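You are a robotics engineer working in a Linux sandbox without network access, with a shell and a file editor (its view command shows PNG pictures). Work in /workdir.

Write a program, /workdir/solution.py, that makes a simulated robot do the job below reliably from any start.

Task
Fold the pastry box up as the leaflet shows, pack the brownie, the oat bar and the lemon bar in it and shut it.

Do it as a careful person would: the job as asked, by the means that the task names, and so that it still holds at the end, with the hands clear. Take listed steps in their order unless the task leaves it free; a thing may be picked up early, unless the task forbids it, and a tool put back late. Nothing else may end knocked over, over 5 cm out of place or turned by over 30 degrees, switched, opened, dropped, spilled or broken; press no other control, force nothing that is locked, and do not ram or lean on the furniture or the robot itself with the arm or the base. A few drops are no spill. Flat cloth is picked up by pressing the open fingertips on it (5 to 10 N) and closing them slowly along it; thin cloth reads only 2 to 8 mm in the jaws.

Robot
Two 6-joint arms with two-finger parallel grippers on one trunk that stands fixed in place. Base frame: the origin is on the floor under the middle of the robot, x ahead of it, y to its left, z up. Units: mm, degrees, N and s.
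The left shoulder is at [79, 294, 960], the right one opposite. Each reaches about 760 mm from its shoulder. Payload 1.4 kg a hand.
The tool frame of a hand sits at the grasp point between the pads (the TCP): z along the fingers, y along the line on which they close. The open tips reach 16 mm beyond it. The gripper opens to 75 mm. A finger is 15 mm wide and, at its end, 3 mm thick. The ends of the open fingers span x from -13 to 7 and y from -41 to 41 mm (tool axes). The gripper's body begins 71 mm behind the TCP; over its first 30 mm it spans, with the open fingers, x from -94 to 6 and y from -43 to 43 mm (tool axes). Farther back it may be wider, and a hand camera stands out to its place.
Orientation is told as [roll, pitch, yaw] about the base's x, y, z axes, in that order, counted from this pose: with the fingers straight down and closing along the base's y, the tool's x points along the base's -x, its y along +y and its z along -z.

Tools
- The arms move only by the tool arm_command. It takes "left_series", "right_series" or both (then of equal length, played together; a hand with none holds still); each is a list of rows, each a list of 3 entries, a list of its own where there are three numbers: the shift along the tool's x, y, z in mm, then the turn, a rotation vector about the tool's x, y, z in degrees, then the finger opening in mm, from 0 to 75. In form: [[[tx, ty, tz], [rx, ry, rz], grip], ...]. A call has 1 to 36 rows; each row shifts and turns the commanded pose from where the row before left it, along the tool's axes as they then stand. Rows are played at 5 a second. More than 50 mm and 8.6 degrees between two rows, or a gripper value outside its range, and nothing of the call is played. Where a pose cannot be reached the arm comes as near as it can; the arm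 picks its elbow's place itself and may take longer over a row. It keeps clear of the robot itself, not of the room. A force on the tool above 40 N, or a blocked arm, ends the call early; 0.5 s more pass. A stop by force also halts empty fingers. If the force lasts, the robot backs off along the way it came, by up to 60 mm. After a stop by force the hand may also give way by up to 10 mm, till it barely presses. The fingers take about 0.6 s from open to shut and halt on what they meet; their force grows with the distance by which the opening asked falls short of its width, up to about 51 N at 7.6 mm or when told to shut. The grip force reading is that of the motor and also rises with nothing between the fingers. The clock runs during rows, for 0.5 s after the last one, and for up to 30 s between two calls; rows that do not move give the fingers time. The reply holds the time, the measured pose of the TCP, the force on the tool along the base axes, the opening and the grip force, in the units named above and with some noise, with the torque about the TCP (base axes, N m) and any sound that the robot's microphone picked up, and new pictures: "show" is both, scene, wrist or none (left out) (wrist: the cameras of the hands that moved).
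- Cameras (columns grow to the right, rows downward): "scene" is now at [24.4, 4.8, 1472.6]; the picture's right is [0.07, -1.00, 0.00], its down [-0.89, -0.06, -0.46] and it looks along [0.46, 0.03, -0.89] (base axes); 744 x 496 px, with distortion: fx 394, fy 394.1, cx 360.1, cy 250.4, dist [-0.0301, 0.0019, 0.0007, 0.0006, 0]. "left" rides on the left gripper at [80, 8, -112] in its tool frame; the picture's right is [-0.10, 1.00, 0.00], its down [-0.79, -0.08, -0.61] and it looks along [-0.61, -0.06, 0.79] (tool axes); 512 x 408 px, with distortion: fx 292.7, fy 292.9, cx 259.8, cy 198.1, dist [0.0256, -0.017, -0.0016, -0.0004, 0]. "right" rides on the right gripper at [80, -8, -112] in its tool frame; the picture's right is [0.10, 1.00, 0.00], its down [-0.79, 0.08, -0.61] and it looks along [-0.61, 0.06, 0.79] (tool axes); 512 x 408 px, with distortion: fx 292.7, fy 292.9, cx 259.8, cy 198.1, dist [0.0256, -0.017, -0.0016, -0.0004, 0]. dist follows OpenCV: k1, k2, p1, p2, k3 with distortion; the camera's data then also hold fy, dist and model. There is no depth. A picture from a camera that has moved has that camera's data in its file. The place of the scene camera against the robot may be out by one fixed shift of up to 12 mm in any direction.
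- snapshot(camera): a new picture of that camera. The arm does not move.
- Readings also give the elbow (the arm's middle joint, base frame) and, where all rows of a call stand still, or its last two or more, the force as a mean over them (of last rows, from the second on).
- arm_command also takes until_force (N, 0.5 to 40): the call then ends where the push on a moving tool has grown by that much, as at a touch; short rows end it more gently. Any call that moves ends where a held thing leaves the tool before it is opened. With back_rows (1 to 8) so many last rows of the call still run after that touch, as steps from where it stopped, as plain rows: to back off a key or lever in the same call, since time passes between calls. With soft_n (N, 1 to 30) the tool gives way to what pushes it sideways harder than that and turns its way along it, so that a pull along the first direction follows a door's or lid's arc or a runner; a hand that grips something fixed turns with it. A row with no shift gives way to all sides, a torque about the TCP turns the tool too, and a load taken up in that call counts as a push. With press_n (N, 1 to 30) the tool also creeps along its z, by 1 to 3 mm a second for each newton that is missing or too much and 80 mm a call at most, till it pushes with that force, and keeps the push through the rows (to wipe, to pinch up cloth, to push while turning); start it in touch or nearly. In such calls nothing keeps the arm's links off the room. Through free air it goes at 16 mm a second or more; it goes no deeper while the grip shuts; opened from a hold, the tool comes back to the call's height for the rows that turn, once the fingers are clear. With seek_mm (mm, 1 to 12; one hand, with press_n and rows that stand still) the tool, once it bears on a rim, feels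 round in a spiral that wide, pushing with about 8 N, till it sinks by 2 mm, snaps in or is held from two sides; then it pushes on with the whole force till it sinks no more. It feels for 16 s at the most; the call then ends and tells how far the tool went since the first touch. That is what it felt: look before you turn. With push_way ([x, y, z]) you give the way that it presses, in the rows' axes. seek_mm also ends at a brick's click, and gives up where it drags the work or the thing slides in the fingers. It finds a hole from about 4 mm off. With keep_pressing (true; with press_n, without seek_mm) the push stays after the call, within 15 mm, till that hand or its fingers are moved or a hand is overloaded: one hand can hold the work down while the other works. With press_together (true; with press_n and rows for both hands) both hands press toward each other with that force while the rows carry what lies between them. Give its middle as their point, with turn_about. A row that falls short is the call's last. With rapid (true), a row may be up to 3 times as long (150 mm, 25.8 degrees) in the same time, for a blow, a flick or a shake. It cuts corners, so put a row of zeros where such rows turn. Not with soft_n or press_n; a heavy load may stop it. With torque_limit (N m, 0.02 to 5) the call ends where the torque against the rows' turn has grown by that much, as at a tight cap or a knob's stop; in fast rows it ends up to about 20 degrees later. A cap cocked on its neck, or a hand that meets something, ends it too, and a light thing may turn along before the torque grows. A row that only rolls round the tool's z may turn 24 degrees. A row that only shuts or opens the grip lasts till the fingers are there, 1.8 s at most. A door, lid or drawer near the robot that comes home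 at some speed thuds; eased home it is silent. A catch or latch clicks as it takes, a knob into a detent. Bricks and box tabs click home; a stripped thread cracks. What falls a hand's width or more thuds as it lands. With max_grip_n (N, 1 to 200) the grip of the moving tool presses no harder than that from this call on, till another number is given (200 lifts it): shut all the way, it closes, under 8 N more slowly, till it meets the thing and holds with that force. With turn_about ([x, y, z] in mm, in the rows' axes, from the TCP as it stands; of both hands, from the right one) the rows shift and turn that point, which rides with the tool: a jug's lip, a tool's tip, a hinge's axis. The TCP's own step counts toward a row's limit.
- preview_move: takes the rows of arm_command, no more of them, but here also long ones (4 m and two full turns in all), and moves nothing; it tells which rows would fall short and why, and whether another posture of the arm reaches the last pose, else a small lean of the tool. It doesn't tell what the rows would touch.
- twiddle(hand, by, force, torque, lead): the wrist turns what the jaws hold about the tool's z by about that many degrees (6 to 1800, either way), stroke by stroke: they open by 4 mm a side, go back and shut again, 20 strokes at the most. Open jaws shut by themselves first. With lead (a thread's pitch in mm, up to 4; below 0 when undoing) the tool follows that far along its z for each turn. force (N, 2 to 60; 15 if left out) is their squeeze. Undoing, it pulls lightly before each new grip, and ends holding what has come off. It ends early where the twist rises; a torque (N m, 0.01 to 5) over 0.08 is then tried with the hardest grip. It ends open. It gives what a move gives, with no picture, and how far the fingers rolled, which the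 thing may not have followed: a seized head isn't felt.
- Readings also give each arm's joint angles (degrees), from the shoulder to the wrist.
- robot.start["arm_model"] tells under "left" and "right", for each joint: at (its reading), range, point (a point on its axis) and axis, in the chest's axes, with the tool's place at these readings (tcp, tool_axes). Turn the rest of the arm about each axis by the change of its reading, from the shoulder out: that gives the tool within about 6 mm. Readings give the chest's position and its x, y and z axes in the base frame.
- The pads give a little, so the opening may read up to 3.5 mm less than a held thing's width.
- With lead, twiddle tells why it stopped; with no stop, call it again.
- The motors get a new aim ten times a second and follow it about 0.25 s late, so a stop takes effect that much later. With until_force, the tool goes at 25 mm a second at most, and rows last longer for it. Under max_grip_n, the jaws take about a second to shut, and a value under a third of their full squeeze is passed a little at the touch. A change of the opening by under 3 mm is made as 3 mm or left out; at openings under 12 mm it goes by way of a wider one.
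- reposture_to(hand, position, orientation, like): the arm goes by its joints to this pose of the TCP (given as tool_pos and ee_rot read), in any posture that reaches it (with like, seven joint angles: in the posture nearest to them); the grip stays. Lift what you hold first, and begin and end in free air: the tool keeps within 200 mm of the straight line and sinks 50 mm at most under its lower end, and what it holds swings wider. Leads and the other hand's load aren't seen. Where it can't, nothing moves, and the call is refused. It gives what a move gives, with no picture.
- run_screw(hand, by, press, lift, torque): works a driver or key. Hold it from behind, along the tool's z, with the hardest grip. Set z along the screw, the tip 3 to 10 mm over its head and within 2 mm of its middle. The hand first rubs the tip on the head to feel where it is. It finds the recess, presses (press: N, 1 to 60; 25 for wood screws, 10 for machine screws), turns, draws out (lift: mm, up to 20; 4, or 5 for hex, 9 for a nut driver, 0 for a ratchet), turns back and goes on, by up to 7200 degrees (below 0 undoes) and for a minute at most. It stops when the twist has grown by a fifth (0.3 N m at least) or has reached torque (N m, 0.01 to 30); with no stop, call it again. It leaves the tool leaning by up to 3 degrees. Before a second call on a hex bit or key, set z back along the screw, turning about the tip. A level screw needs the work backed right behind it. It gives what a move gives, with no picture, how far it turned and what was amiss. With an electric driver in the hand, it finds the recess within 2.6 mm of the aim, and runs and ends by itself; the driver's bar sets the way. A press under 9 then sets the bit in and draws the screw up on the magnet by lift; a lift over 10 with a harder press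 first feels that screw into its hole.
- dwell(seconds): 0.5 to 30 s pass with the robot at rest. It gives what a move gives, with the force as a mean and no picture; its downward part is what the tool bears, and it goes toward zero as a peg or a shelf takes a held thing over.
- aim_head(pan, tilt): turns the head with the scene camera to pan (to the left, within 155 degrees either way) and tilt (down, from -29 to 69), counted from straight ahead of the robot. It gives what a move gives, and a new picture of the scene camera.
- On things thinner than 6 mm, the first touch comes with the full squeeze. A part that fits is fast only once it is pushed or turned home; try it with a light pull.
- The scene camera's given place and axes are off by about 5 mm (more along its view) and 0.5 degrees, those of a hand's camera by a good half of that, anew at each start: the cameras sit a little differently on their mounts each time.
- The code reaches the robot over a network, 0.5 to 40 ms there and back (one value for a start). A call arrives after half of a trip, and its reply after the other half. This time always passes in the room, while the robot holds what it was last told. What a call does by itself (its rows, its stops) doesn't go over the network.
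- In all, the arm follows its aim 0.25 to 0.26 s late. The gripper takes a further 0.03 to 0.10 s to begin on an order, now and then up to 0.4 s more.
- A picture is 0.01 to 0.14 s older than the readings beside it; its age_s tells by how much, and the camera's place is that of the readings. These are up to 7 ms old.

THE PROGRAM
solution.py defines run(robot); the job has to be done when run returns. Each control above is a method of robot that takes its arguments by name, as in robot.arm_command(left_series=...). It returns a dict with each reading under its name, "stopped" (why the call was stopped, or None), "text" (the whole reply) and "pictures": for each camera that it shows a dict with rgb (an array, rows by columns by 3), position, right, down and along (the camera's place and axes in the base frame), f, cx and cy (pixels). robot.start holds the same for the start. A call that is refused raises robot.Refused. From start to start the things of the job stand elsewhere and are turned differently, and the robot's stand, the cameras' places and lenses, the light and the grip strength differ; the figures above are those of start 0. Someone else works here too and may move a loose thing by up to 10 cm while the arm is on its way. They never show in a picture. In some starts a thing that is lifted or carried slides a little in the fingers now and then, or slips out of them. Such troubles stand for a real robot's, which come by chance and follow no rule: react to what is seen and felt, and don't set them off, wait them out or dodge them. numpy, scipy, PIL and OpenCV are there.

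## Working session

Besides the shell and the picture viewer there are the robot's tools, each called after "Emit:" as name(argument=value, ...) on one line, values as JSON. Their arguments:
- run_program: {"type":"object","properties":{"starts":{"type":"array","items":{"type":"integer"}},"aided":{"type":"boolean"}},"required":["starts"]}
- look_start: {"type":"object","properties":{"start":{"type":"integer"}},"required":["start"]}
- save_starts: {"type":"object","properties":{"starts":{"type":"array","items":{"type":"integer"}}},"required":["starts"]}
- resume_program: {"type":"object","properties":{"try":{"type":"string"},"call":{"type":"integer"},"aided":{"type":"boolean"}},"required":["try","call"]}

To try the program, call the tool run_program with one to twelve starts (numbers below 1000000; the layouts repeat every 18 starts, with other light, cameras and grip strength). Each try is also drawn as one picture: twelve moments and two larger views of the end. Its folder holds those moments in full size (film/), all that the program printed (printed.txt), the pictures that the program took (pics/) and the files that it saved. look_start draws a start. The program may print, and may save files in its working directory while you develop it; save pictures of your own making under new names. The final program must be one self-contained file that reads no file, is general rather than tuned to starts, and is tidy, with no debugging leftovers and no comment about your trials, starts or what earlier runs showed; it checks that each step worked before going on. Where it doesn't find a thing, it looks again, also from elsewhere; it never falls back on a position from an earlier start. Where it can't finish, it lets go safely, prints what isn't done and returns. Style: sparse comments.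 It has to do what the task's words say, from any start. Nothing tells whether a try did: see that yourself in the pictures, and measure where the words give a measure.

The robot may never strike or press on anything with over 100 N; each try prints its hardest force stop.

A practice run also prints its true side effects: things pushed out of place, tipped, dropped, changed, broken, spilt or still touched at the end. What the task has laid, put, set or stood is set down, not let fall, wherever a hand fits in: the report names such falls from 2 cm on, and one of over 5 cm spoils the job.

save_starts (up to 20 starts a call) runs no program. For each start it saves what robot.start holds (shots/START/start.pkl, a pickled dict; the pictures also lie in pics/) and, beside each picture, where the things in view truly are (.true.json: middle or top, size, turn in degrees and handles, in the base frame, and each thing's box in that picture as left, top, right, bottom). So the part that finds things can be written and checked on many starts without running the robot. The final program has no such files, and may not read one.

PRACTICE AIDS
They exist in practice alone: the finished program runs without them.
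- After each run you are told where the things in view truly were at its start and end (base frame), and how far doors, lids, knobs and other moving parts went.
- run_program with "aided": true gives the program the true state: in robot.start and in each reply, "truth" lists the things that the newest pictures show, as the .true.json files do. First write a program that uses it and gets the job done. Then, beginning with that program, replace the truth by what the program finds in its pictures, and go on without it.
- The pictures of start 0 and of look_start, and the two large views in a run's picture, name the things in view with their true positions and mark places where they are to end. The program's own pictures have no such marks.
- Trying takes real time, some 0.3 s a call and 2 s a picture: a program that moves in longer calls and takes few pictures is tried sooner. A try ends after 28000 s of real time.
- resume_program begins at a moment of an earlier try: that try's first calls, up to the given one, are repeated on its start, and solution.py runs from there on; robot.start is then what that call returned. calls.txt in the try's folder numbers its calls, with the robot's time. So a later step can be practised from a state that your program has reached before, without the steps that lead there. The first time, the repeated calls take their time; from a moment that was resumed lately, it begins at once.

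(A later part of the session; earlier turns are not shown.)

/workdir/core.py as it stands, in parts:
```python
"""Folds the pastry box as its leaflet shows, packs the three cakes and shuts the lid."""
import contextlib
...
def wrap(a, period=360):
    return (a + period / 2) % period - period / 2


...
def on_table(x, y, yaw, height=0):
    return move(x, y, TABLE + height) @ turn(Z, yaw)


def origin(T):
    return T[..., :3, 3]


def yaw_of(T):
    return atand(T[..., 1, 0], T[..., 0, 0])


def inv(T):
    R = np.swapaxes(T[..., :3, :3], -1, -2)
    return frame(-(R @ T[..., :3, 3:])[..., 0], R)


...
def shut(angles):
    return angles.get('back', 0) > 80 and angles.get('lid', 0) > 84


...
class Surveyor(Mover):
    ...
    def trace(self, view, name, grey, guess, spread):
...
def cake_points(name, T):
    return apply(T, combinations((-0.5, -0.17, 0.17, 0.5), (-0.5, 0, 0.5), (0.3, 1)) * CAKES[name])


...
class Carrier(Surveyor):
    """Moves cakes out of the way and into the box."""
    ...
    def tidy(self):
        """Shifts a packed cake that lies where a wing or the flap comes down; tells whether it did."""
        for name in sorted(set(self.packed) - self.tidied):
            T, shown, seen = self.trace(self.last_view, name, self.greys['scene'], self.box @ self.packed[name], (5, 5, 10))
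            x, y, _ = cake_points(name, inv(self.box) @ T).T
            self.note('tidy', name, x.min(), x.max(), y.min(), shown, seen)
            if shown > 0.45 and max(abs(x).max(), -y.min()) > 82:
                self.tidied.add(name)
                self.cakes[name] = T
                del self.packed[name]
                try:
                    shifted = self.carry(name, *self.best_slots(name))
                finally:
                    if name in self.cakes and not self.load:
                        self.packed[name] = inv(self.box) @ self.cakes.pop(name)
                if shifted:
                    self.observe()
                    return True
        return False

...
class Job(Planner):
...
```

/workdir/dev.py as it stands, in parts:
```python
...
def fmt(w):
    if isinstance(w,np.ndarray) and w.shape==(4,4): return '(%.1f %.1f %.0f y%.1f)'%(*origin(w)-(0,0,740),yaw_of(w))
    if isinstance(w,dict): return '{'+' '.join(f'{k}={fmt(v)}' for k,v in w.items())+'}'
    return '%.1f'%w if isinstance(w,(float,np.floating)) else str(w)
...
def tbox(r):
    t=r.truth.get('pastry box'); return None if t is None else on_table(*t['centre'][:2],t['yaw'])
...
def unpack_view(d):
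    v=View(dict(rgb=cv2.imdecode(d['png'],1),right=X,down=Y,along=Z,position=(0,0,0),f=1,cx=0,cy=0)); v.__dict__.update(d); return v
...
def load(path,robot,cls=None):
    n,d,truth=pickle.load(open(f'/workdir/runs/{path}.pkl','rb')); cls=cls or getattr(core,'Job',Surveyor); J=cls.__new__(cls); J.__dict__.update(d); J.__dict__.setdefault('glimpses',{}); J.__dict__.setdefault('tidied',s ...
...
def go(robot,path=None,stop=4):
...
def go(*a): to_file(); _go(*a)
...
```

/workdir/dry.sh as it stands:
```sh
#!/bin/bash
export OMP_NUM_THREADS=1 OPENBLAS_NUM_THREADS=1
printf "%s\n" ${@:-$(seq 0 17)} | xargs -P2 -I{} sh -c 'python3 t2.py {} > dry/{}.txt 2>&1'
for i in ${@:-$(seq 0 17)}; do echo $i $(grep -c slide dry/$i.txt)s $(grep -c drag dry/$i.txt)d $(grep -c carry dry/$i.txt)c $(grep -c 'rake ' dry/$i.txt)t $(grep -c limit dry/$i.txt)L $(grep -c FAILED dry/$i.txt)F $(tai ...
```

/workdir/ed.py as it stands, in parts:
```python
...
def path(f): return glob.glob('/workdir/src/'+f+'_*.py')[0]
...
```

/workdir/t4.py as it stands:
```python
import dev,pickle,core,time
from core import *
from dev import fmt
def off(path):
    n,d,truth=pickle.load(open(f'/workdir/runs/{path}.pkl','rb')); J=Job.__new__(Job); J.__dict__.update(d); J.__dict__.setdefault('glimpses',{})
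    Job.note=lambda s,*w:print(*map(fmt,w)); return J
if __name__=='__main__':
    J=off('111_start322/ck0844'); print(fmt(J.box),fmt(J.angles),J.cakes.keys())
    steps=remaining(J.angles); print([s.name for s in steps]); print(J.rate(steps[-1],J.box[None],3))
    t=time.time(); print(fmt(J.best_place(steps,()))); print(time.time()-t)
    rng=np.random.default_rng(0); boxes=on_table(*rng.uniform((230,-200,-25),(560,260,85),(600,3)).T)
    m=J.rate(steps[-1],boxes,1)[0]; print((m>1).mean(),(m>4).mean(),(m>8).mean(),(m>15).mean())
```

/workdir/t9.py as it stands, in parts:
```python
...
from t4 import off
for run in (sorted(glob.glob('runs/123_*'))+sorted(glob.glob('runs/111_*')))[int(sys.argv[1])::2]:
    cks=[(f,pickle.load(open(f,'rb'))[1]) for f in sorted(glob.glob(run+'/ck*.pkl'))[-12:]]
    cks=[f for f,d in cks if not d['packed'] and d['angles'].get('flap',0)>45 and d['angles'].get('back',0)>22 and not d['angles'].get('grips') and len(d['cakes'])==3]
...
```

```bash
cd /workdir && cat src/k_lid.py
```

```text
# ---------------------------------------------------------------- the lid

PUSHERS = combinations((0, 40, -40), (1, -1), (0, 12, -12, 24, -24, 36, -36, 48, -48))


def pusher(option, shape, lean, r, off=0):
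    """Shut fingers against the lid's outside, r from its hinge, coming from behind."""
    along, flip, skew = option
    return jaws(origin(unfold(shape)['lid'] @ move(along, r, -CARD / 2 - off)), -lean, 0, flip, skew)


class Raise(Step):
    """Tips the tray so that a finger gets under the lid, and stands the back wall and the lid up."""
    name, guesses = 'back wall', ({'back': 0, 'lid': 0}, {'back': 0, 'lid': 24})
    # Tilt, then the back wall and the lid as the finger would have them, and its lean.
    KEYS = np.array([(45, -22, -14, 66), (45, -8, -4, 66), (20, 22, 6, 66), (0, 52, 13, 63), (0, 90, 24, 55), (0, 28, 5, 60)])

    def __init__(self, angles):
        self.after, self.r = {**angles, 'back': 37, 'lid': max(angles.get('lid', 0), 8)}, 152 if angles.get('flap', 0) > 25 else 200
        self.tipped = {**angles, 'tilt': 45, 'back': angles.get('back', 0) - 9, 'lid': angles.get('lid', 0) - 5}
        tilt, back, lid, lean = np.insert(self.KEYS, 2, self.KEYS[1:3].mean(0), 0)[[0, 0, 2, 3, 4, 5, 6]].T
        poses = back_off(pusher(PUSHERS.T[..., None], {'tilt': tilt, 'back': back, 'lid': lid}, lean, self.r), (30, 0, 0, 0, 0, 0, 12))
        shape = {**angles, 'tilt': tilt, 'back': np.r_[[self.tipped['back']] * 2, back[2:6], 37],
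                 'lid': np.r_[[self.tipped['lid']] * 2, lid[2:6], 8]}
        self.helper = WallGrip(shape)
        self.sketch(PUSHERS, abs(PUSHERS[:, 0]) / 20 + abs(PUSHERS[:, 2]) / 6, poses, [0] * 7, shape, LID_PANELS)

    def do(self, job, side, *option):
        other = OTHER[side]
        grip = inv(job.box) @ job.hands[other].aim

        def pose(tilt, back, lid, lean):
            return job.box @ pusher(option, {'tilt': tilt, 'back': back, 'lid': lid}, lean, self.r)

        job.stand_aside(side, card=apply(job.box, self.swept))
        job.go(other, job.box @ tipped(np.linspace(0, 45, 18)) @ grip)
        job.angles = self.tipped
        job.approach(side, pose(*self.KEYS[0]), 0, check=False)
        keys = through(self.KEYS[:5], (5, 12, 10, 14))
        job.play({side: pose(*keys), other: job.box @ tipped(keys[0]) @ grip})
        job.angles = self.after
        job.wait(8)
        job.go(side, pose(*through(self.KEYS[[4, 3, 5]], 8)))
        job.withdraw(side, 12)
        return {'back': 6, 'lid': 4}

    def review(self, angles):
        if angles['back'] < 20 and angles['lid'] > 14:
            angles.update(dict.fromkeys(EARS[2:], 79))
        return angles['back'] >= 20


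class Wing(Step):
    """Takes a wing of the raised lid by its faces, from the lid's end, and turns it in."""

    def __init__(self, angles, name):
        self.name, self.before, self.start = name, dict(angles), angles.get(name, 0)
        self.after = {**angles, name: 88}
        self.helper = WallGrip({**angles, 'tilt': vec(0, 24, 12)})
        options = combinations((0, 12, 24), (0, 12, -12, 24), (160, 156))
        tilt, skew, top = options.T[..., None]
        turned = self.start + (top - self.start) * (0, 0, 0.5, 1)
        self.sketch(options, tilt / 6 + abs(skew) / 4 + (160 - top), back_off(self.pose(tilt, skew, turned), (55, 0, 0, 0)), (60, 60, 3, 3),
                    {**angles, name: turned, 'tilt': tilt, 'flap': angles.get('flap', 0) - vec(0, 0, 0, 35)}, [name, 'lid', 'flap'])

    def pose(self, tilt, skew, angle):
        s = outward(self.name)
        return unfold({**self.before, 'tilt': tilt, self.name: angle})[self.name] @ by_faces(144 * s, 32, 90 + 90 * s, s, skew)

    def do(self, job, side, tilt, skew, top):
        other = OTHER[side]
        angles = np.linspace(self.start, top, int((top - self.start) / 5) + 2)
        path = job.box @ self.pose(tilt, skew, angles)
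        tipping = job.box @ tipped(np.linspace(0, tilt, 10)) @ inv(job.box) @ job.hands[other].aim
        card = np.vstack([surface({**self.before, 'tilt': share * tilt}, 36) for share in (0, 0.33, 0.67, 1)])
        job.stand_aside(side, card=apply(job.box, card))
        job.go(other, tipping)
        job.angles['tilt'] = tilt
        job.approach(side, path[0], 60, 55, check=False)
        bend(job, side, path, self.name)
        job.angles[self.name] = max(kept(top) - 5, self.start)
        job.go(side, path[angles > kept(top) - 6][::-1])
        job.set_grip(side, 30)
        job.withdraw(side, 55)
        job.go(other, tipping[::-1])
        del job.angles['tilt']
        return {self.name: 6, 'back': 4}


class Flap(Step):
    """Takes the flap by its faces and bends it over, letting the lid down as far as the arm needs.

    It is left springy: its push against the front wall is what keeps the lid shut.
    """
    name, TOP = 'flap', 134

    def __init__(self, angles):
        self.before, self.start = dict(angles), angles.get('flap', 0)
        self.helper, self.after = WallGrip(self.before), {**angles, 'flap': kept(self.TOP), 'back': 4, 'lid': 3}
        options = combinations((0, 30, -30), (1, -1), (0, 12, -12, 24, -24), (0, 0.3, 0.6))
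        along, flip, skew, share = options.T[..., None]
        turned = vec(self.start, self.start, max(self.start, 60), self.TOP, kept(self.TOP))
        shape = self.folds(turned, share)
        self.sketch(options, abs(along) / 20 + abs(skew) / 4 + 4 * share, back_off(self.pose(along, flip, skew, shape), (60, 0, 0, 0, 50)),
                    (60, 60, 3, 3, 30), shape, ['flap'])

    def folds(self, angle, share):
        left = 1 - (1 - share) * np.minimum((angle - self.start) / 60, 1)
        return {**self.before, 'flap': angle, 'back': left * self.before['back'], 'lid': left * self.before['lid']}

    def pose(self, along, flip, skew, shape):
        return unfold(shape)['flap'] @ by_faces(along, 15, -90, flip, skew)

    def do(self, job, side, along, flip, skew, share):
        angles = np.linspace(self.start, self.TOP, 36)
        path = job.box @ self.pose(along, flip, skew, self.folds(angles, share))
        job.approach(side, path[0], 60, 60)
        bend(job, side, path, 'flap', -Z * np.maximum(angles[:, None] - 70, 0) / 30)
        job.go(side, path[angles > kept(self.TOP) - 3][::-1])
        job.angles = {**self.after, 'back': 5 + share * self.before['back']}
        job.set_grip(side, 30)
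        job.withdraw(side, 50)
        return {'back': 8, 'flap': 6}


class Tucker:
    """A helper that holds the front wall down with a fingertip, and then pushes the flap in behind it."""
    opening, touch = 0, ('flap', 'front', 'top', 'inner')
    options = combinations((0, 30, -30), (1, -1), (0, 15, -15, 30, -30))
    cost = abs(options[:, 0]) / 15 + abs(options[:, 2]) / 6

    def __init__(self, shape):
        self.shape, self.option = shape, None

    @staticmethod
    def on_wall(option):
        along, flip, skew = option
        return FRONT @ jaws(vec(along, 92.5, 57), -32, 0, flip, skew)

    @staticmethod
    def on_flap(option, lid, flap):
        along, flip, skew = option
        P = origin(unfold({'back': 90, 'lid': lid, 'flap': flap})['flap'] @ move(-along, np.interp(lid, (70, 78), (35, 28)), -CARD))
        return FRONT @ jaws(apply(FRONT, P), -45, 0, flip, skew)

    def round_to_flap(self, option, flap):
        return move(0, vec(-32, -12, 0, 0), vec(-8, 0, 0, 0)) @ self.on_flap(option, 55, flap - 29)

    def poses(self, side, boxes):
        option = self.options.T[..., None]
        return boxes[:, None, None] @ join(back_off(self.on_wall(option), (25, 0, 0)), self.round_to_flap(option, self.shape['flap'])[:, ::3],
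                                           back_off(self.on_flap(option, vec(65, 78, 78), vec(self.shape['flap'], 105, 105)), (0, 0, 50)))

    def take(self, job, side, option):
        self.option = self.options[option]
        T = job.box @ self.on_wall(self.option)
        job.approach(side, T, 0, 25)
        job.go(side, T, force=ramp(-6 * Z, 4, 1))


class Close(Step):
    """Pushes the lid over from behind while the helper tucks the flap in, unless that is in already, and presses it down."""
    name, bearing, pressed = 'lid', vec(0, -30, 0), False
    guesses = [{'back': back, 'lid': lid} for back, lid in ((88, 90), (86, 74), (76, 54), (82, 32), (46, 46), (40, 20))]

    def __init__(self, angles):
        back, lid = min(angles['back'], 45), min(angles['lid'], 45)  # a lid that hangs by its wings may yet spring open
        tucked = angles['back'] + angles['lid'] > 160
        self.after = {**angles, 'back': 90, 'lid': 90, 'flap': 85}
        # The back wall, the lid, and the finger's lean, distance from the hinge and distance off the lid.
        self.keys = np.array([(back, lid, 66, 150, 18), (60, max(lid, 15), 66, 150, 0), (90, max(lid, 30), 55, 140, 0),
                              (90, 55, 48, 130, 0), (90, 65, 45, 130, 0), (90, 78, 45, 130, 0), (90, 90, 35, 130, 0)], float)
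        if tucked:
            self.keys[:6] = vec(angles['back'], angles['lid'], 45, 130, [18] * 5 + [0])
        keys = self.keys[[0, 0, 2, 3, 3, 4, 5, 6]].T
        shape = {**angles, 'back': keys[0], 'lid': keys[1]}
        self.helper = None if tucked else Tucker(shape)
        poses = back_off(self.pose(PUSHERS.T[..., None], *keys), [38] + [0] * 7)
        self.sketch(PUSHERS, abs(PUSHERS[:, 0]) / 15 + abs(PUSHERS[:, 2]) / 6, poses, [0] * 8, shape, LID_PANELS)

    def pose(self, option, back, lid, lean, r, off=0):
        return pusher(option, {'back': back, 'lid': lid}, lean, r, off)

    def tuck(self, job, side, pose):
        other, tucker = OTHER[side], self.helper

        def tucking(lid, flap):
            return job.box @ tucker.on_flap(tucker.option, lid, flap)

        job.go(side, pose(*through(self.keys[:4], 10)))
        # A lid that has been down before gives more easily than its back wall.
        if not job.has_come_to(({'back': 90, 'lid': 55}, {'back': 84, 'lid': 64}), {'back': 2, 'lid': 3, 'flap': 3}):
            raise Failed('the lid is jammed')
        wall, flap = tucker.on_wall(tucker.option), job.angles['flap']
        job.go(other, job.box @ join(move(0, vec(0, 0, -15), vec(0, 3, 8)) @ wall, tucker.round_to_flap(tucker.option, flap)))
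        lid, flap = through([(55, flap - 29), (64, flap - 19), (65, flap), (68, 105), (78, 105)], (6, 5, 10, 10))
        job.play({side: pose(90, lid, np.interp(lid, (55, 64), (48, 45)), 130), other: tucking(lid, flap)})
        job.go(other, back_off(tucking(78, 105), (4, 8)))
        job.withdraw(other, 45)

    def do(self, job, side, *option):
        def pose(*keys):
            return job.box @ self.pose(option, *keys)

        def lag():
            return (origin(job.pose(side)) - origin(job.hands[side].aim))[2]

        job.approach(side, pose(*self.keys[0]), 0, 38, check=False)
        if self.helper:
            self.tuck(job, side, pose)
        else:
            job.go(side, pose(*through(self.keys[4:6], 6)))
        most = lag() + (6 if job.setbacks else 4.5)
        for keys in np.array_split(through(self.keys[5:], 14), 3, axis=1):
            job.go(side, pose(*keys))
            job.note('closing', keys[1, -1], lag(), most)
            if lag() > most:  # something is in the way
                break
        else:
            job.go(side, pose(*self.keys[-1]), force=ramp(-10 * Z, 4))
            job.wait(3)
            job.angles, self.pressed = self.after, True
        job.go(side, up(np.arange(0, 60, 3)) @ job.hands[side].true(read_pose(job.reading, side)))
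        job.withdraw(side, 20)
        job.wait(5)
        return {'lid': 6, 'back': 4} if self.pressed else {'lid': 12, 'back': 6, 'flap': 6}

    def review(self, angles):
        if self.pressed and min(angles['back'], angles['lid']) > 80:
            angles.update(back=90, lid=90)
        return shut(angles)


def remaining(angles, shift=0):
    """The leaflet's steps that are still to be done; shift changes the order among like ones."""
    steps = []

    def due(name, least):
        return angles.get(name, 0) < least

    def add(kind, *name):
        nonlocal angles
        if kind in (Wing, Flap, Close) and angles.get('back', 0) + min(angles.get('lid', 0), 0) < 22:
            add(Raise)
        if kind is not Seat and angles.get('grips', 0) >= (1 if kind is Close else 3):
            add(Seat)
        steps.append(kind(angles, *name))
        angles = steps[-1].after

    def rolled(names):
        return names[shift % len(names):] + names[:shift % len(names)]

    if not locked(angles):
        for name in rolled(SIDES):
            if due(name, 27):
                add(Pinch, name)
            if due(name, 72):
                add(Fold, name)
        if due('inner', 31) and due('front', 20):
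            add(Pinch, 'inner')
        for name in rolled(EARS):
            if due(name, 80):
                add(Ear, name)
        if due('front', 20):
            add(Lift)
        add(Lock)
    for name in rolled(EARS[2:]):
        if due(name, 80):
            add(Ear, name)
    if due('flap', 45):
        for name in rolled(WINGS):
            if due(name, 70):
                add(Wing, name)
        add(Flap)
    if not shut(angles):
        add(Close)
    return steps
```

```bash
cd /workdir && cat > t10.py <<'E'
import dev,pickle,sys,glob,time
from core import *
from dev import unpack_view,fmt
from t4 import off
for run in (sorted(glob.glob('runs/12[35]_*'))+sorted(glob.glob('runs/111_*'))+sorted(glob.glob('runs/10[0-9]_*')))[int(sys.argv[1])::2]:
    cks=[(f,pickle.load(open(f,'rb'))) for f in sorted(glob.glob(run+'/ck*.pkl'))[-8:]]
    cks=[(f,d[2]) for f,d in cks if len(d[1]['packed'])==3 and not shut(d[1]['angles'])]
    if not cks: continue
    f,truth=cks[-1]
    J=off(f[5:-4]); out=''; t=time.time()
    if not isinstance(J.last_view,dict): continue
    v=unpack_view(J.last_view)
    tb=truth.get('pastry box'); tb=on_table(*tb['centre'][:2],tb['yaw'])
    for name in J.packed:
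        T,shown,seen=J.trace(v,name,J.greys['scene'],J.box@J.packed[name],(5,5,10))
        P=inv(J.box)@T; x,y,_=cake_points(name,P).T
        tt=truth[name]; Q=inv(tb)@on_table(*tt['centre'][:2],tt['yaw'])
        a,b,_=cake_points(name,Q).T
        out+=' | %s %.2f/%.2f err %3.0f %3.0f %3.0f  off %3.0f %3.0f ext %2.0f(%2.0f)%s'%(name[0],shown,seen,*(origin(P)-origin(Q))[:2],wrap(yaw_of(P)-yaw_of(Q),90),*(origin(Q)-origin(J.packed[name]))[:2],max(abs(x).max(),-y.min()),max(abs(a).max(),-b.min()),'*' if shown>.45 and max(abs(x).max(),-y.min())>82 else ' ')
    print(run[5:].replace('start',''),out,flush=True)
E
export OMP_NUM_THREADS=1 OPENBLAS_NUM_THREADS=1; python3 t10.py 0 > t10a.txt 2>&1 & python3 t10.py 1 > t10b.txt 2>&1; wait; cat t10a.txt t10b.txt
```

```text
123_1013  | o 0.82/1.00 err   1  -0   1  off  -5   1 ext 73(71)  | b 0.30/0.94 err  -1   1   3  off  -2  -0 ext 80(79)  | l 0.83/1.00 err   0   0  -1  off  -0   3 ext 70(69) 
123_1022  | l 0.84/0.96 err   3  -1   1  off  -4   3 ext 77(80)  | b 0.67/1.00 err   8  -3   2  off  -7   0 ext 78(69)  | o 0.82/0.97 err   6  -0  -0  off  -3  -2 ext 73(80) 
123_1024  | o 0.63/0.87 err   2  -0   3  off  -5  -3 ext 81(81)  | b 0.52/1.00 err  -0   0  -1  off   1   4 ext 60(59)  | l 0.85/1.00 err   1   0   1  off   1   0 ext 71(70) 
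123_1027  | b 0.47/0.94 err   1  -3   2  off  -4  -0 ext 80(81)  | o 0.63/1.00 err   0  -1   1  off   1   4 ext 77(77)  | l 0.87/1.00 err   2  -1   1  off  -1   5 ext 65(63) 
123_1031  | o 0.70/1.00 err   1  -1   2  off  -6   3 ext 72(70)  | b 0.55/0.84 err   0  -0   0  off  -3   3 ext 79(79)  | l 0.86/1.00 err   1  -1   1  off  -0   2 ext 70(69) 
111_307  | o 0.73/1.00 err   1  -1   1  off   0   2 ext 77(77)  | b 0.53/1.00 err   0  -1  -2  off  -1  -5 ext 62(61)  | l 0.90/1.00 err   1  -1  -0  off  -6   1 ext 71(70) 
111_310  | l 0.89/0.98 err   3  -1   1  off   1   1 ext 73(75)  | b 0.65/1.00 err   7  -3  -0  off  -6   1 ext 78(70)  | o 0.76/0.91 err   2  -1  -0  off  -3   2 ext 76(79) 
111_313  | o 0.71/1.00 err  -0  -1   0  off  -3   2 ext 74(74)  | b 0.40/0.94 err  -1  -2  -1  off  -4  -0 ext 81(80)  | l 0.88/1.00 err  -0  -1   1  off  -1   2 ext 57(57) 
111_316  | b 0.62/0.88 err  -1  -3   2  off  -1   5 ext 79(77)  | l 0.90/1.00 err   1  -1   1  off  -0   3 ext 77(76)  | o 0.86/1.00 err  -0  -1   1  off  -4   4 ext 72(72) 
111_330  | b 0.42/0.94 err   0   1  -2  off  -6   0 ext 83(82)  | o 0.76/1.00 err   2   1  -1  off  -2   4 ext 58(56)  | l 0.88/1.00 err   3   1   0  off  -3   1 ext 58(61) 
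Traceback (most recent call last):
  File "/workdir/t10.py", line 15, in <module>
    T,shown,seen=J.trace(v,name,J.greys['scene'],J.box@J.packed[name],(5,5,10))
                                ^^^^^^^
AttributeError: 'Job' object has no attribute 'greys'. Did you mean: 'grey'?
123_1015  | o 0.57/0.70 err  -1  -5  -1  off  -2   1 ext 74(74)  | b 0.47/0.75 err   1  -3  -5  off  -1   0 ext 79(77)  | l 0.69/0.96 err  -1   0   0  off  -1   1 ext 74(75) 
123_1020  | b 0.56/0.78 err  -0  -1   1  off  -3  -1 ext 80(80)  | o 0.76/1.00 err   2   0   1  off  -7  -0 ext 73(70)  | l 0.83/1.00 err   0  -1   1  off  -2   1 ext 75(74) 
123_1023  | o 0.80/0.94 err   0  -2  -1  off  -2  -3 ext 74(74)  | b 0.48/0.84 err  -1   0  -0  off  -0 -10 ext 61(60)  | l 0.76/0.96 err   1   1   1  off  -6  -2 ext 72(70) 
123_1025  | b 0.72/1.00 err   6  -3   1  off   1   1 ext 83(77)* | o 0.81/1.00 err   2   0   1  off  -5   2 ext 68(66)  | l 0.85/1.00 err  -0   0  -0  off   2  -3 ext 71(71) 
123_1028  | o 0.64/1.00 err   2   3   6  off  -4   0 ext 76(72)  | l 0.32/0.42 err   2   0   0  off  -2   2 ext 76(78)  | b 0.21/0.47 err   6  -0  -0  off  -8   1 ext 74(68) 
123_1033  | o 0.83/1.00 err   1  -1  -0  off  -5  -3 ext 72(71)  | b 0.46/0.90 err  -1  -2  -1  off  -2   1 ext 79(78)  | l 0.88/1.00 err  -0  -0   2  off   0   1 ext 59(59) 
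111_306  | o 0.77/1.00 err   3  -1   3  off  -4   2 ext 75(72)  | l 0.81/0.89 err   3   1   0  off  -3   1 ext 76(79)  | b 0.55/0.81 err   1  -1   3  off  -4   0 ext 81(80) 
111_312  | b 0.63/0.81 err  -2  -1  -3  off   1   2 ext 78(75)  | l 0.85/1.00 err   0   1   0  off  -3   1 ext 74(73)  | o 0.58/1.00 err   1   1   5  off  -5   0 ext 73(71) 
111_319  | b 0.62/0.79 err   0  -3  -1  off   0  -3 ext 76(76)  | o 0.74/1.00 err   0   0   4  off  -2  -1 ext 75(75)  | l 0.89/1.00 err   2  -1   1  off -11   9 ext 68(65) 
111_322  | o 0.66/0.87 err  14  -4  -4  off -15   4 ext 95(89)* | b 0.62/1.00 err   5  -1  -7  off  -6   1 ext 61(63)  | l 0.00/1.00 err   3  85  15  off   1 -89 ext 86(87) 
Traceback (most recent call last):
  File "/workdir/t10.py", line 15, in <module>
    T,shown,seen=J.trace(v,name,J.greys['scene'],J.box@J.packed[name],(5,5,10))
                                ^^^^^^^
AttributeError: 'Job' object has no attribute 'greys'. Did you mean: 'grey'?
```

```bash
cd /workdir && python3 - <<'E'
import dev,pickle,glob
from core import *
for f in sorted(glob.glob('runs/123_start1025/ck*.pkl'))[-8:]:
    n,d,t=pickle.load(open(f,'rb')); print(f,n,list(d['packed']),list(d['cakes']),{k:round(d['angles'].get(k,0)) for k in ('back','lid','flap','grips')})
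E
sed -n 165,215p src/g_survey.py; grep -n "def table_shade" -A14 src/e_find.py; grep -n "def fit_cake" -A45 src/e_find.py
```

```text
runs/123_start1025/ck0685.pkl 685 [] ['brownie', 'oat bar', 'lemon bar'] {'back': 10, 'lid': 3, 'flap': 75, 'grips': 3}
runs/123_start1025/ck0695.pkl 695 [] ['brownie', 'oat bar', 'lemon bar'] {'back': 10, 'lid': 3, 'flap': 75, 'grips': 0}
runs/123_start1025/ck0715.pkl 715 [] ['brownie', 'oat bar', 'lemon bar'] {'back': 39, 'lid': 8, 'flap': 75, 'grips': 1}
runs/123_start1025/ck0725.pkl 725 [] ['brownie', 'oat bar', 'lemon bar'] {'back': 35, 'lid': 8, 'flap': 75, 'grips': 0}
runs/123_start1025/ck0740.pkl 740 ['brownie'] ['oat bar', 'lemon bar'] {'back': 37, 'lid': 6, 'flap': 75, 'grips': 0}
runs/123_start1025/ck0753.pkl 753 ['brownie', 'oat bar'] ['lemon bar'] {'back': 36, 'lid': 7, 'flap': 75, 'grips': 0}
runs/123_start1025/ck0768.pkl 768 ['brownie', 'oat bar', 'lemon bar'] [] {'back': 35, 'lid': 8, 'flap': 75, 'grips': 0}
runs/123_start1025/ck0792.pkl 792 ['brownie', 'oat bar', 'lemon bar'] [] {'back': 90, 'lid': 90, 'flap': 85, 'grips': 0}
    def seek_cakes(self):
        """Looks round for cakes that are missing, first where one was lost, then where the arms have hidden the table."""
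        points = self.workspace()
        points = points[~CHEST.hides(origin(self.eye), points, 10)]
        unseen = np.ones(len(points), bool)
        for attempt, pan in enumerate((0, 0, 35, -35, 0)):
            if self.missing():
                near = unseen & (norm(points - self.lost_at) < 160)
                wanted = near if attempt < 2 and near.any() else unseen
                self.clear_view(points[wanted] if wanted.any() else points)
                view = self.turn_head(pan, 58)
                self.see_cakes([view])
                unseen &= ~view.sees(points)
        self.turn_head(0, 58)
        for attempt in range(5):
            if self.missing():
                around = self.lost_at + 80 * (attempt > 1) * vec(cosd(120 * attempt), sind(120 * attempt), 0)
                self.peer(self.glimpses.pop(self.missing()[0], around), attempt)
        if self.missing():
            raise Failed(f'cannot find the {self.missing()[0]}')

    def peer(self, point, attempt):
        """Looks for cakes round a point with a hand's camera, if one gets near enough."""
        rng, choices = np.random.default_rng(attempt + 9 * self.setbacks), []
        for side in SIDE:
            T, centres = self.poses_to_see(side, point + lattice(range(-120, 121, 40), range(-120, 121, 40)))
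            cost = norm(centres - point) - (T[:, 2, 3] - TABLE) / 2 + rng.uniform(0, 10 * (attempt + self.setbacks), len(T))
            choices += zip(cost, [side] * len(T), T, centres)
        if choices:
            _, side, T, centre = min(choices, key=lambda choice: choice[0])
            self.stand_aside(OTHER[side], avoid=self.hands[side].spheres(T, 75))
            self.fly(side, T, 75)
            view = self.look(side)
            self.greys[side] = table_shade(view, centre)
            self.see_cakes([view], side)

    def observe(self, loose=None, views=(), guesses=()):
        """Finds the box anew, with the loose angles (name: how far off it may be); views are hand pictures of it."""
        def fit(guess, anew):
            angles, spreads = {**self.angles, **guess}, {**{name: 8 for name in guess if name in FRONT_PANELS}, **loose}
            box = find_box(views, angles, self.box) if anew else self.box
            for name, spread in spreads.items():
                angles = best_angles(views, box, angles, name, spread)
            return fit_box(views, box, angles, spreads, reaches=(12, 8, 5, 3, 3))

        def score(found):
            return found[2] - found[3] / 2 + 40 * locked(found[1])

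        loose, free = loose or {}, ('back', 'lid') if locked(self.angles) else (*SIDES, 'front', 'inner')
        if self.angles.get('back', 0) > 20:
            loose = {'back': 3, 'lid': 1.5, **loose}
263:def table_shade(view, centre):
264-    ring = centre + lattice(range(-120, 121, 8), range(-120, 121, 8))
265-    shades = shade_at(view, ring[view.sees(ring)])
266-    shades = shades[shades[:, 0] > np.median(shades[:, 0]) - 0.7]
267-    return np.median(shades[shades[:, 1] <= np.percentile(shades[:, 1], 35)], 0)
268-
269-
270-def spot_cake(views, name, grey, allowed):
271-    """The place that is most like a cake among the allowed ones, and the view that shows it best."""
272-    plan = Plan(views, 0.7 * CAKES[name][2])
273-    like = likeness(plan.shade - grey, CAKE_TONES[name]) * plan.seen * allowed(plan.points)
274-    blob = cv2.blur(like, (9, 9)) - 0.7 * cv2.blur(like, (31, 31))
275-    centre = plan.points[np.unravel_index(blob.argmax(), blob.shape)]
276-    view = max(views, key=lambda v: v.sees(centre + lattice((-35, 0, 35), (-35, 0, 35))).sum())
277-    return view, on_table(*centre[:2], 0)
280:def fit_cake(view, name, grey, guess, spread, behind):
281-    """Lays a cake's silhouette over its colour near the guess; behind tells which points the card hides.
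282-
283-    Gives the pose of its foot, how well the silhouette stands out, and the share of it that is in view.
284-    """
285-    crust, eye = CRUSTS.get(name, 0), origin(view.T)
286-    half = (CAKES[name] - (1, 1, 2 + crust)) / 2
287-    centre = apply(guess, Z * (crust + half[2]))
288-    across = attitude(atand(*(centre - eye)[1::-1]), np.degrees(np.arccos(unit(eye - centre)[2])))
289-    P = apply(frame(centre) @ across, lattice(np.arange(-70, 71, 2), np.arange(-70, 71, 2)))
290-    P = P[norm(P - centre) < 71]
291-    ahead = P + (P - eye) * np.minimum((centre[2] - P[:, 2:]) / np.minimum(P[:, 2:] - eye[2], -1), 0)
292-    seen = view.sees(ahead) & ~behind(ahead)
293-    like = likeness(shade_at(view, P) - grey, CAKE_TONES[name], *FLANK_TONES[name])
294-
295-    def pose(x):
296-        return guess @ move(x[..., 0], x[..., 1], 0) @ turn(Z, x[..., 2])
297-
298-    def inside(x, half=half, middle=half[2]):
299-        block = inv(pose(x) @ up(crust + middle + x[:, 3]))
300-        start = apply(block, eye)[:, None]
301-        way = apply(block, P) - start + 1e-9
302-        a, b = (-half - start) / way, (half - start) / way
303-        return np.clip((np.maximum(a, b).min(-1) - np.minimum(a, b).max(-1)) * norm(way) / 4 + 0.5, 0, 1)
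304-
305-    def score(x):
306-        top = inside(x, half * (1, 1, 0) + 0.5 * Z, 2 * half[2] - 0.5)
307-        return inside(x) @ worth - gloss * top @ np.minimum(worth, 0) - ((x / spread) ** 2) @ (1, 1, 1, 4)
308-
309-    # Seen from low down, the top mirrors the room and need not show its colour.
310-    gloss = np.interp(unit(eye - centre)[2], (0.35, 0.55), (0.9, 0))
311-    worth, spread = (like - 0.35) * seen, vec(*spread, 2.5)
312-    x, _ = search(score, np.zeros(4), spread, 60, 20)
313-    (fitted, guessed), wider = inside(np.array([x, 0 * x])), inside(x[None], half + (12, 12, 3))[0]
314-    fitted, guessed, ring = (area / (area.sum() + 1e-9) for area in (fitted, guessed, wider - fitted))
315-    return pose(x), (fitted - ring) @ (like * seen), max(fitted @ seen, guessed @ seen)
```

```bash
cd /workdir && sed -n 95,143p src/g_survey.py; cat > solution.py <<'E'
import sys; sys.path.insert(0,'/workdir')
from dev import *
import inspect,textwrap
src=textwrap.dedent(inspect.getsource(core.Carrier.tidy)).replace('> 82','> 40').replace('shown > 0.45','shown > 0.2')
exec(src,core.__dict__); core.Carrier.tidy=core.tidy
_a=core.Job.advance
def adv(s):
    tb=tbox(s.robot)
    print('true',{k:fmt(inv(tb)@on_table(*s.robot.truth[k]['centre'][:2],s.robot.truth[k]['yaw'])) for k in s.packed},{k:fmt(v) for k,v in s.packed.items()})
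    return _a(s)
core.Job.advance=adv
def run(robot):
    go(robot,'123_start1025/ck0725',3)
E
(./dry.sh 1 2 4 7 10 13 > dry/sum.txt 2>&1 &)
```

```text
        for view in views:
            view.T = self.head_shift @ view.told @ self.head_error
        self.box, self.last_view = find_box(views, {}), views[0]
        self.table, self.leaflet, self.greys['scene'] = find_room(views, self.box)
        self.blocks = furniture(self.table) + [leaflet_block(self.leaflet)]
        self.cakes = {}
        self.see_cakes(views)

    def card_on_ray(self, view, P):
        """How far beyond each point the view's ray through it meets the card."""
        eye, P = apply(inv(self.box), origin(view.T)), apply(inv(self.box), P)
        return card_distance(eye, unit(P - eye), self.angles) - norm(P - eye)

    def missing(self):
        return [name for name in CAKES if name not in self.cakes and name not in self.packed]

    def see_cakes(self, views, camera='scene'):
        """Forgets the cakes that the first view shows to be gone, and looks for all that are missing."""
        def in_tray(P):
            return (abs(apply(inv(self.box), P)[..., :2]) < 85).all(-1)

        def possible(P):
            Q = apply(inv(self.table), P)
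            ok = (abs(Q[..., 0]) < TABLE_SIZE[0] / 2) & (Q[..., 1] > 0) & (Q[..., 1] < 520) | in_tray(P)
            ok &= ~self.blocks[-1].hides(origin(views[0].T), P, 10)
            ok[ok] = self.card_on_ray(views[0], P[ok]) > 0
            return ok

        doubted, grey = [], self.greys[camera]
        for name, T in self.all_cakes().items():
            if self.gone(views[0], name, grey, T):
                if name in self.packed:
                    doubted.append(name)
                else:
                    self.lose(name)
        for name in self.missing() + doubted:
            view, guess = spot_cake(views, name, grey, possible)
            T, shown, seen = self.trace(view, name, grey, guess, (8, 8, 50))
            self.note('cake', name, T, shown, seen)
            if shown < (0.65 if name in doubted else max(0.3, 0.45 * seen)):
                if shown > max(0.1, 0.6 * self.trace(view, name, grey, T, (3, 3, 10))[2]):
                    self.glimpses[name] = origin(T)
            elif in_tray(origin(T)) and locked(self.angles):
                self.packed[name] = inv(self.box) @ up(CARD) @ T
            else:
                self.cakes[name] = T
                self.packed.pop(name, None)

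    def trace(self, view, name, grey, guess, spread):
```

Emit:
resume_program(try="123_start1025", call=725, aided=true)

```text
start 1025: the program ran to its end; ended at 1974 s after 78 calls; force stops 0; side effects: none; picture: runs/128_start1025/film.png
truly, at the start (base frame, mm): pastry box middle [335.0, 117.0, 741.0], turned 45.0 degrees; brownie middle [464.0, -205.0, 752.0], turned 97.0 degrees; pastry box inside top [334.0, 118.0, 743.0], turned 45.0 degrees; oat bar middle [552.0, -158.0, 751.0], turned 122.0 degrees; lemon bar middle [673.0, -78.0, 750.0], turned -169.0 degrees; pastry box left side middle [250.0, 33.0, 741.0], turned to 0.0 degrees (shut 90.0, open 0.0); pastry box left front ear middle [336.0, -54.0, 741.0], turned to -0.0 degrees (shut 90.0, open 0.0); pastry box left back ear middle [164.0, 120.0, 741.0], turned to 0.0 degrees (shut 90.0, open 0.0); pastry box back wall middle [247.0, 205.0, 741.0], turned to -0.0 degrees (shut 90.0, open 0.0); pastry box front wall middle [422.0, 28.0, 741.0], turned to -0.0 degrees (shut 90.0, open 0.0); pastry box inner wall middle [465.0, -15.0, 741.0], turned to -0.0 degrees (shut 90.0, open 0.0); pastry box wall top middle [444.0, 6.0, 741.0], turned to -0.0 degrees (shut 90.0, open 0.0); pastry box right side middle [420.0, 200.0, 741.0], turned to 0.0 degrees (shut 90.0, open 0.0); pastry box right back ear middle [333.0, 287.0, 741.0], turned to 0.0 degrees (shut 90.0, open 0.0); pastry box right front ear middle [506.0, 113.0, 741.0], turned to -0.0 degrees (shut 90.0, open 0.0); pastry box lid middle [164.0, 290.0, 741.0], turned to 0.0 degrees (shut 90.0, open 0.0)
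truly, at the end (base frame, mm): pastry box wall top middle [394.0, -208.0, 797.0], turned to 90.0 degrees (shut 90.0, open 0.0); pastry box front wall middle [395.0, -211.0, 769.0], turned to 89.5 degrees (shut 90.0, open 0.0); pastry box inner wall middle [393.0, -204.0, 769.0], turned to 89.3 degrees (shut 90.0, open 0.0); pastry box lid flap middle [393.0, -201.0, 767.0], turned to 88.1 degrees (shut 90.0, open 0.0); pastry box back wall middle [350.0, -23.0, 769.0], turned to 90.0 degrees (shut 90.0, open 0.0); pastry box left side middle [283.0, -138.0, 769.0], turned to 89.5 degrees (shut 90.0, open 0.0); pastry box left lid wing middle [288.0, -135.0, 771.0], turned to 92.3 degrees (shut 90.0, open 0.0); pastry box lid middle [371.0, -112.0, 793.0], turned to 92.1 degrees (shut 90.0, open 0.0); pastry box right lid wing middle [457.0, -94.0, 771.0], turned to 88.1 degrees (shut 90.0, open 0.0); pastry box right side middle [462.0, -95.0, 769.0], turned to 89.5 degrees (shut 90.0, open 0.0); box leaflet middle [479.0, 364.0, 873.0], turned -48.0 degrees
truly, parts that move: pastry box left side turns from 90 (shut) to 0 (open) degrees: 0 at the start, 0 to 148.5 on the way, 89.5 at the end; pastry box left front ear turns from 90 (shut) to 0 (open) degrees: -0 at the start, -28.9 to 151.4 on the way, 89.6 at the end; pastry box left back ear turns from 90 (shut) to 0 (open) degrees: 0 at the start, -29.4 to 151.2 on the way, 89.6 at the end; pastry box back wall turns from 90 (shut) to 0 (open) degrees: -0 at the start, -2.8 to 90.4 on the way, 90 at the end; pastry box front wall turns from 90 (shut) to 0 (open) degrees: -0 at the start, -0.1 to 90.5 on the way, 89.5 at the end; pastry box inner wall turns from 90 (shut) to 0 (open) degrees: -0 at the start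, -0 to 132.8 on the way, 89.3 at the end; pastry box wall top turns from 90 (shut) to 0 (open) degrees: -0 at the start, -2.6 to 91.5 on the way, 90 at the end; pastry box right side turns from 90 (shut) to 0 (open) degrees: 0 at the start, 0 to 148.5 on the way, 89.5 at the end
```

```bash
cd /workdir; cat dry/sum.txt; cut -c1-220 runs/128_start1025/full.txt; cat runs/128_start1025/printed.txt | tail; cp solution.py dev_tidy.py
```

```text
1 2s 1d 4c 0t 0L 0F DONE time 85 calls 471 rows 4368
2 4s 4d 7c 0t 0L 0F DONE time 126 calls 558 rows 5325
4 0s 0d 8c 0t 0L 4F FAILED 3 the lemon bar is not in the hand ['advance', '<genexpr>', 'pa time 2 calls 12 rows 140
7 3s 0d 4c 0t 0L 0F DONE time 75 calls 493 rows 4392
10 3s 2d 6c 0t 0L 0F DONE time 119 calls 515 rows 4485
13 5s 2d 8c 0t 0L 0F DONE time 132 calls 590 rows 5269
true {} {}
[725] carry brownie right (576.6 -236.5 0 y-45.6) (410.5 -153.8 3 y10.0) [0.5 0.  4.5] 33.0
[727] close brownie (576.1 -231.7 0 y-41.4) [-0.5  4.8  0. ] 0.9 1.0 true [ 583. -229.] 45.0
[729] gripped 49.5 2.4
[733] lowered 49.5
[738] observe (361.8 -129.1 0 y9.8) 504/550 back 35>34 (36) lid 8>10 (8) err [-6.2 -1.1 -0.2]
true {'brownie': '(43.9 -33.1 -740 y90.0)'} {'brownie': '(43.4 -32.8 -737 y0.0)'}
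[738] carry oat bar right (645.2 -169.4 0 y164.4) (378.5 -76.6 3 y-170.2) [-3.3  0.   4.5] 41.0
[740] close oat bar (644.7 -166.5 0 y164.5) [-0.5  2.9  0. ] 0.9 1.0 true [ 651. -164.] 165.0
[742] gripped 44.9 4.2
[746] lowered 44.9
[751] observe (361.9 -129.4 0 y9.9) 505/550 back 34>36 (36) lid 10>7 (8) err [-6.1 -1.4 -0.1]
true {'brownie': '(43.9 -33.1 -740 y90.0)', 'oat bar': '(23.8 48.6 -740 y180.0)'} {'brownie': '(43.4 -32.8 -737 y0.0)', 'oat bar': '(25.3 48.9 -737 y180.0)'}
[751] carry lemon bar right (667.1 -80.3 0 y15.2) (335.4 -167.6 3 y99.9) [3.3 0.  4.5] 41.0
[753] close lemon bar (669.4 -76.4 0 y11.4) [2.4 3.8 0. ] 0.9 1.0 true [673. -78.] -169.0
[755] gripped 42.1 1.9
[759] lowered 42.1
[764] observe (362.6 -128.9 0 y10.0) 508/550 back 36>35 (36) lid 7>8 (8) err [-6.4 -0.9 -0. ]
true {'brownie': '(43.9 -33.1 -740 y90.0)', 'oat bar': '(24.0 49.6 -740 y180.0)', 'lemon bar': '(-30.1 -38.4 -740 y-90.0)'} {'brownie': '(43.4 -32.8 -737 y0.0)', 'oat bar': '(25.3 48.9 -737 y180.0)', 'lemon bar': '(-32.7
[764] tidy brownie 19.2 77.8 -65.3 0.7 1.0
[764] tidy lemon bar -52.5 -6.9 -73.2 0.9 1.0
[764] carry lemon bar right (339.9 -171.4 3 y99.5) (338.3 -170.7 3 y-170.0) [ 6.8 -0.   4.5] 12.0
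[766] close lemon bar (337.3 -169.9 3 y100.3) [-2.7  1.6  0. ] 0.5 1.0 true [ 346. -171.] -80.0
[768] gripped 41.7 2.8
[772] lowered 41.7
[777] observe (362.6 -128.5 0 y9.9) 509/551 back 35>34 (36) lid 8>9 (8) err [-6.4 -1.5 -0.1]
true {'oat bar': '(23.8 48.6 -740 y180.0)', 'brownie': '(43.9 -33.1 -740 y90.0)', 'lemon bar': '(-26.0 -38.1 -740 y0.0)'} {'oat bar': '(25.3 48.9 -737 y180.0)', 'brownie': '(48.5 -35.9 -737 y4.0)', 'lemon bar': '(-31.2 -
[777] tidy oat bar -18.2 67.8 25.7 0.8 1.0
[777] Close lid left [  0.  -1. -12.] 19.0
[780] aim [-0.9 -2.6] 100 [-0.9 -2.6] 100
[786] hold on 6.8 0.4 222 357
[791] closing 81.4 -1.2 2.3
[792] closing 85.7 -1.7 2.3
[793] closing 90.0 -1.4 2.3
[802] observe (366.5 -118.3 0 y13.4) 570/652 back 90>82 (90) lid 90>96 (92) err [-5.5 -1.3 -0.6]
true {'brownie': '(44.2 -33.7 -740 y89.0)', 'lemon bar': '(-25.9 -37.9 -740 y-0.0)', 'oat bar': '(25.4 48.3 -740 y179.0)'} {'brownie': '(48.5 -35.9 -737 y4.0)', 'lemon bar': '(-31.2 -36.9 -737 y180.0)', 'oat bar': '(24.8
ALL DONE
final {'front': 90, 'top': 90, 'inner': 89, 'back': 90, 'lid': 92, 'flap': 88, 'near side': 90, 'near front ear': 90, 'near back ear': 90, 'near wing': 92, 'far side': 90, 'far front ear': 90, 'far back ear': 90, 'far wi
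```

```bash
cd /workdir && grep -n "def shut" -A4 src/*.py; grep -h "observe.*back 90>" runs/1[012]*_start*/full.txt | cut -c1-110 | sed 's/.*y[-0-9.]*) //' | head -50; grep -h "hold on" runs/1[12]*_start*/full.txt | cut -d' ' -f4- | tr '\n' ';' | cut -c1-1500; sed -n '/def has_come_to/,/^$/p' src/g_survey.py
```

```text
src/c_box.py:77:def shut(angles):
src/c_box.py-78-    return angles.get('back', 0) > 80 and angles.get('lid', 0) > 84
src/c_box.py-79-
src/c_box.py-80-
src/c_box.py-81-def hinge(angles, name):
459/557 back 90>84 (83) lid 90>69 (61) err [-4.3 -0.1 -0.6]
641/655 back 90>85 (87) lid 90>88 (87) err [-4.9 -2.4 -0.7]
545/666 back 90>88 (89) lid 90>87 (93) err [-4.8 -0.9 -0.3]
498/509 back 90>88 (88) lid 90>91 (92) err [-9.8 -1.3 -0.5]
485/554 back 90>83 (90) lid 90>89 (92) err [-10.4  -1.5   0.3]
515/610 back 90>81 (88) lid 90>91 (94) err [ 9.4  1.6 -0.3]
594/613 back 90>87 (88) lid 90>92 (92) err [-7.7 -2.8  0.2]
592/637 back 90>88 (89) lid 90>87 (92) err [-12.1   1.1   0.2]
448/575 back 90>82 (90) lid 90>90 (92) err [-2.6  3.   0.4]
629/648 back 90>88 (88) lid 90>91 (93) err [-7.7 -3.4 -0.8]
563/606 back 90>87 (89) lid 90>88 (93) err [-8.6  0.8 -0.2]
509/572 back 90>85 (90) lid 90>88 (92) err [-3.8 -2.5  0.3]
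533/565 back 90>85 (90) lid 90>93 (92) err [-7.   0.1 -0.7]
510/552 back 90>88 (88) lid 90>90 (94) err [8.7 5.1 1.1]
525/596 back 90>84 (89) lid 90>89 (93) err [12.1  3.2  0.2]
547/598 back 90>85 (88) lid 90>89 (92) err [-0.5 -2.5 -0. ]
535/643 back 90>88 (88) lid 90>93 (93) err [-2.5 -0.3 -0.4]
544/602 back 90>87 (88) lid 90>88 (93) err [ 3.1  1.  -0.2]
515/608 back 90>84 (90) lid 90>90 (92) err [-12.    1.2  -0. ]
598/633 back 90>85 (88) lid 90>93 (93) err [-8.6 -1.4 -0.6]
488/587 back 90>87 (88) lid 90>91 (94) err [-4.7  1.1 -0.1]
503/576 back 90>85 (90) lid 90>89 (92) err [11.7  1.  -0.3]
483/542 back 90>87 (88) lid 90>92 (94) err [-10.4  -2.   -0.6]
597/644 back 90>85 (88) lid 90>89 (94) err [-9.7 -3.9 -0.3]
440/583 back 90>89 (89) lid 90>90 (93) err [12.1 -1.7 -0.4]
569/609 back 90>88 (88) lid 90>91 (93) err [-7.4 -2.4 -0.6]
550/582 back 90>88 (88) lid 90>91 (93) err [-1.  -2.3 -0.3]
577/648 back 90>84 (90) lid 90>89 (92) err [-1.  -0.2  0.1]
484/609 back 90>86 (88) lid 90>91 (93) err [-8.2  2.6 -0.3]
519/578 back 90>86 (90) lid 90>89 (92) err [-5.   0.6  0.1]
596/643 back 90>85 (89) lid 90>89 (93) err [-2.1  0.4 -0.2]
572/584 back 90>86 (88) lid 90>92 (92) err [-7.2  2.5 -0.8]
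484/550 back 90>87 (88) lid 90>92 (93) err [10.4  1.7 -0.1]
565/617 back 90>85 (90) lid 90>89 (92) err [ 3.7  4.1 -0.2]
582/636 back 90>84 (90) lid 90>94 (92) err [-7.8  4.4  1.1]
510/571 back 90>83 (90) lid 90>89 (92) err [-9.2  4.1  0.1]
599/645 back 90>85 (90) lid 90>89 (92) err [-5.7 -0.4  0.1]
552/613 back 90>85 (88) lid 90>89 (92) err [-0.9 -0.2  0.3]
504/546 back 90>82 (90) lid 90>95 (92) err [-5.4 -1.6  0.2]
539/592 back 90>82 (88) lid 90>90 (94) err [10.9  0.9 -0.5]
551/617 back 90>87 (88) lid 90>91 (94) err [-11.4  -0.3   0.1]
541/564 back 90>86 (88) lid 90>92 (92) err [9.4 3.6 0.3]
496/550 back 90>86 (88) lid 90>89 (93) err [ 1.8  0.4 -0.5]
570/652 back 90>82 (90) lid 90>96 (92) err [-5.5 -1.3 -0.6]
1.7 0.0 {lid=55.3 flap=77.0} 369 377;4.1 0.7 {lid=53.1 flap=75.0} 323 376;6.6 0.4 {lid=56.3 flap=77.7} 324 351;2.9 0.4 {lid=54.1 flap=73.9} 396 405;5.7 0.7 {lid=54.3 flap=76.8} 326 391;0.5 0.2 {lid=55.1 flap=77.2} 249 258;5.4 0.8 {lid=54.3 flap=75.0} 380 389;1.4 0.1 {lid=53.9 flap=75.0} 347 351;8.5 1.0 {lid=55.4 flap=76.5} 348 354;0.5 0.0 {lid=55.0 flap=76.3} 272 286;0.6 0.1 {lid=54.1 flap=75.0} 351 367;2.5 0.4 {lid=55.0 flap=75.1} 385 392;3.5 0.1 {lid=55.6 flap=78.0} 310 324;0.3 0.1 {lid=55.7 flap=75.7} 358 380;0.1 0.1 {lid=55.2 flap=74.6} 342 347;0.5 0.3 {lid=54.6 flap=75.6} 395 397;2.0 0.3 {lid=54.1 flap=75.3} 383 394;0.3 0.2 {lid=55.3 flap=70.4} 300 393;0.6 0.1 {lid=56.1 flap=74.3} 303 347;0.3 0.1 {lid=55.3 flap=75.7} 317 337;0.8 0.4 {lid=53.3 flap=76.0} 324 324;1.0 0.0 {lid=55.9 flap=76.0} 241 393;2.0 0.2 {lid=54.5 flap=76.9} 340 348;1.6 0.2 {lid=55.4 flap=79.2} 232 320;3.9 0.1 {lid=57.0 flap=79.0} 326 343;0.6 0.2 {lid=54.6 flap=76.9} 190 218;0.3 0.0 {lid=55.7 flap=76.7} 329 338;1.0 0.2 {lid=54.3 flap=75.4} 307 397;0.7 0.0 {lid=55.1 flap=75.3} 358 377;1.0 0.1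 {lid=53.8 flap=74.7} 400 403;5.2 0.2 {lid=55.6 flap=76.4} 360 374;1.0 0.0 238 299;0.2 0.4 373 395;0.7 0.1 397 400;1.7 0.1 387 388;0.7 0.0 343 356;4.1 0.5 320 328;8.4 0.6 245 392;0.6 0.0 355 363;3.8 0.4 236 236;0.3 0.2 325 334;0.3 0.1 344 363;4.9 0.2 114 274;2.8 0.1 96 249;1.7 0.4 155 314;3.8 0.3 207 316;6.8 0.4 222 357;
    def has_come_to(self, guesses, loose):
        """In the middle of a step: whether the box is in one of the ways in which it should be by now."""
        view = self.look('scene')
        fits = [fit_box([view], self.box, {**self.angles, **guess}, loose, (4, 4, 1), (12, 8, 5, 3, 3)) for guess in guesses]
        box, _, agree, expected = max(fits, key=lambda found: found[2])
        self.note('hold on', *apart(box, self.box), agree, expected)
        return expected < 80 or agree > 0.5 * expected and apart(box, self.box)[0] < 12
```

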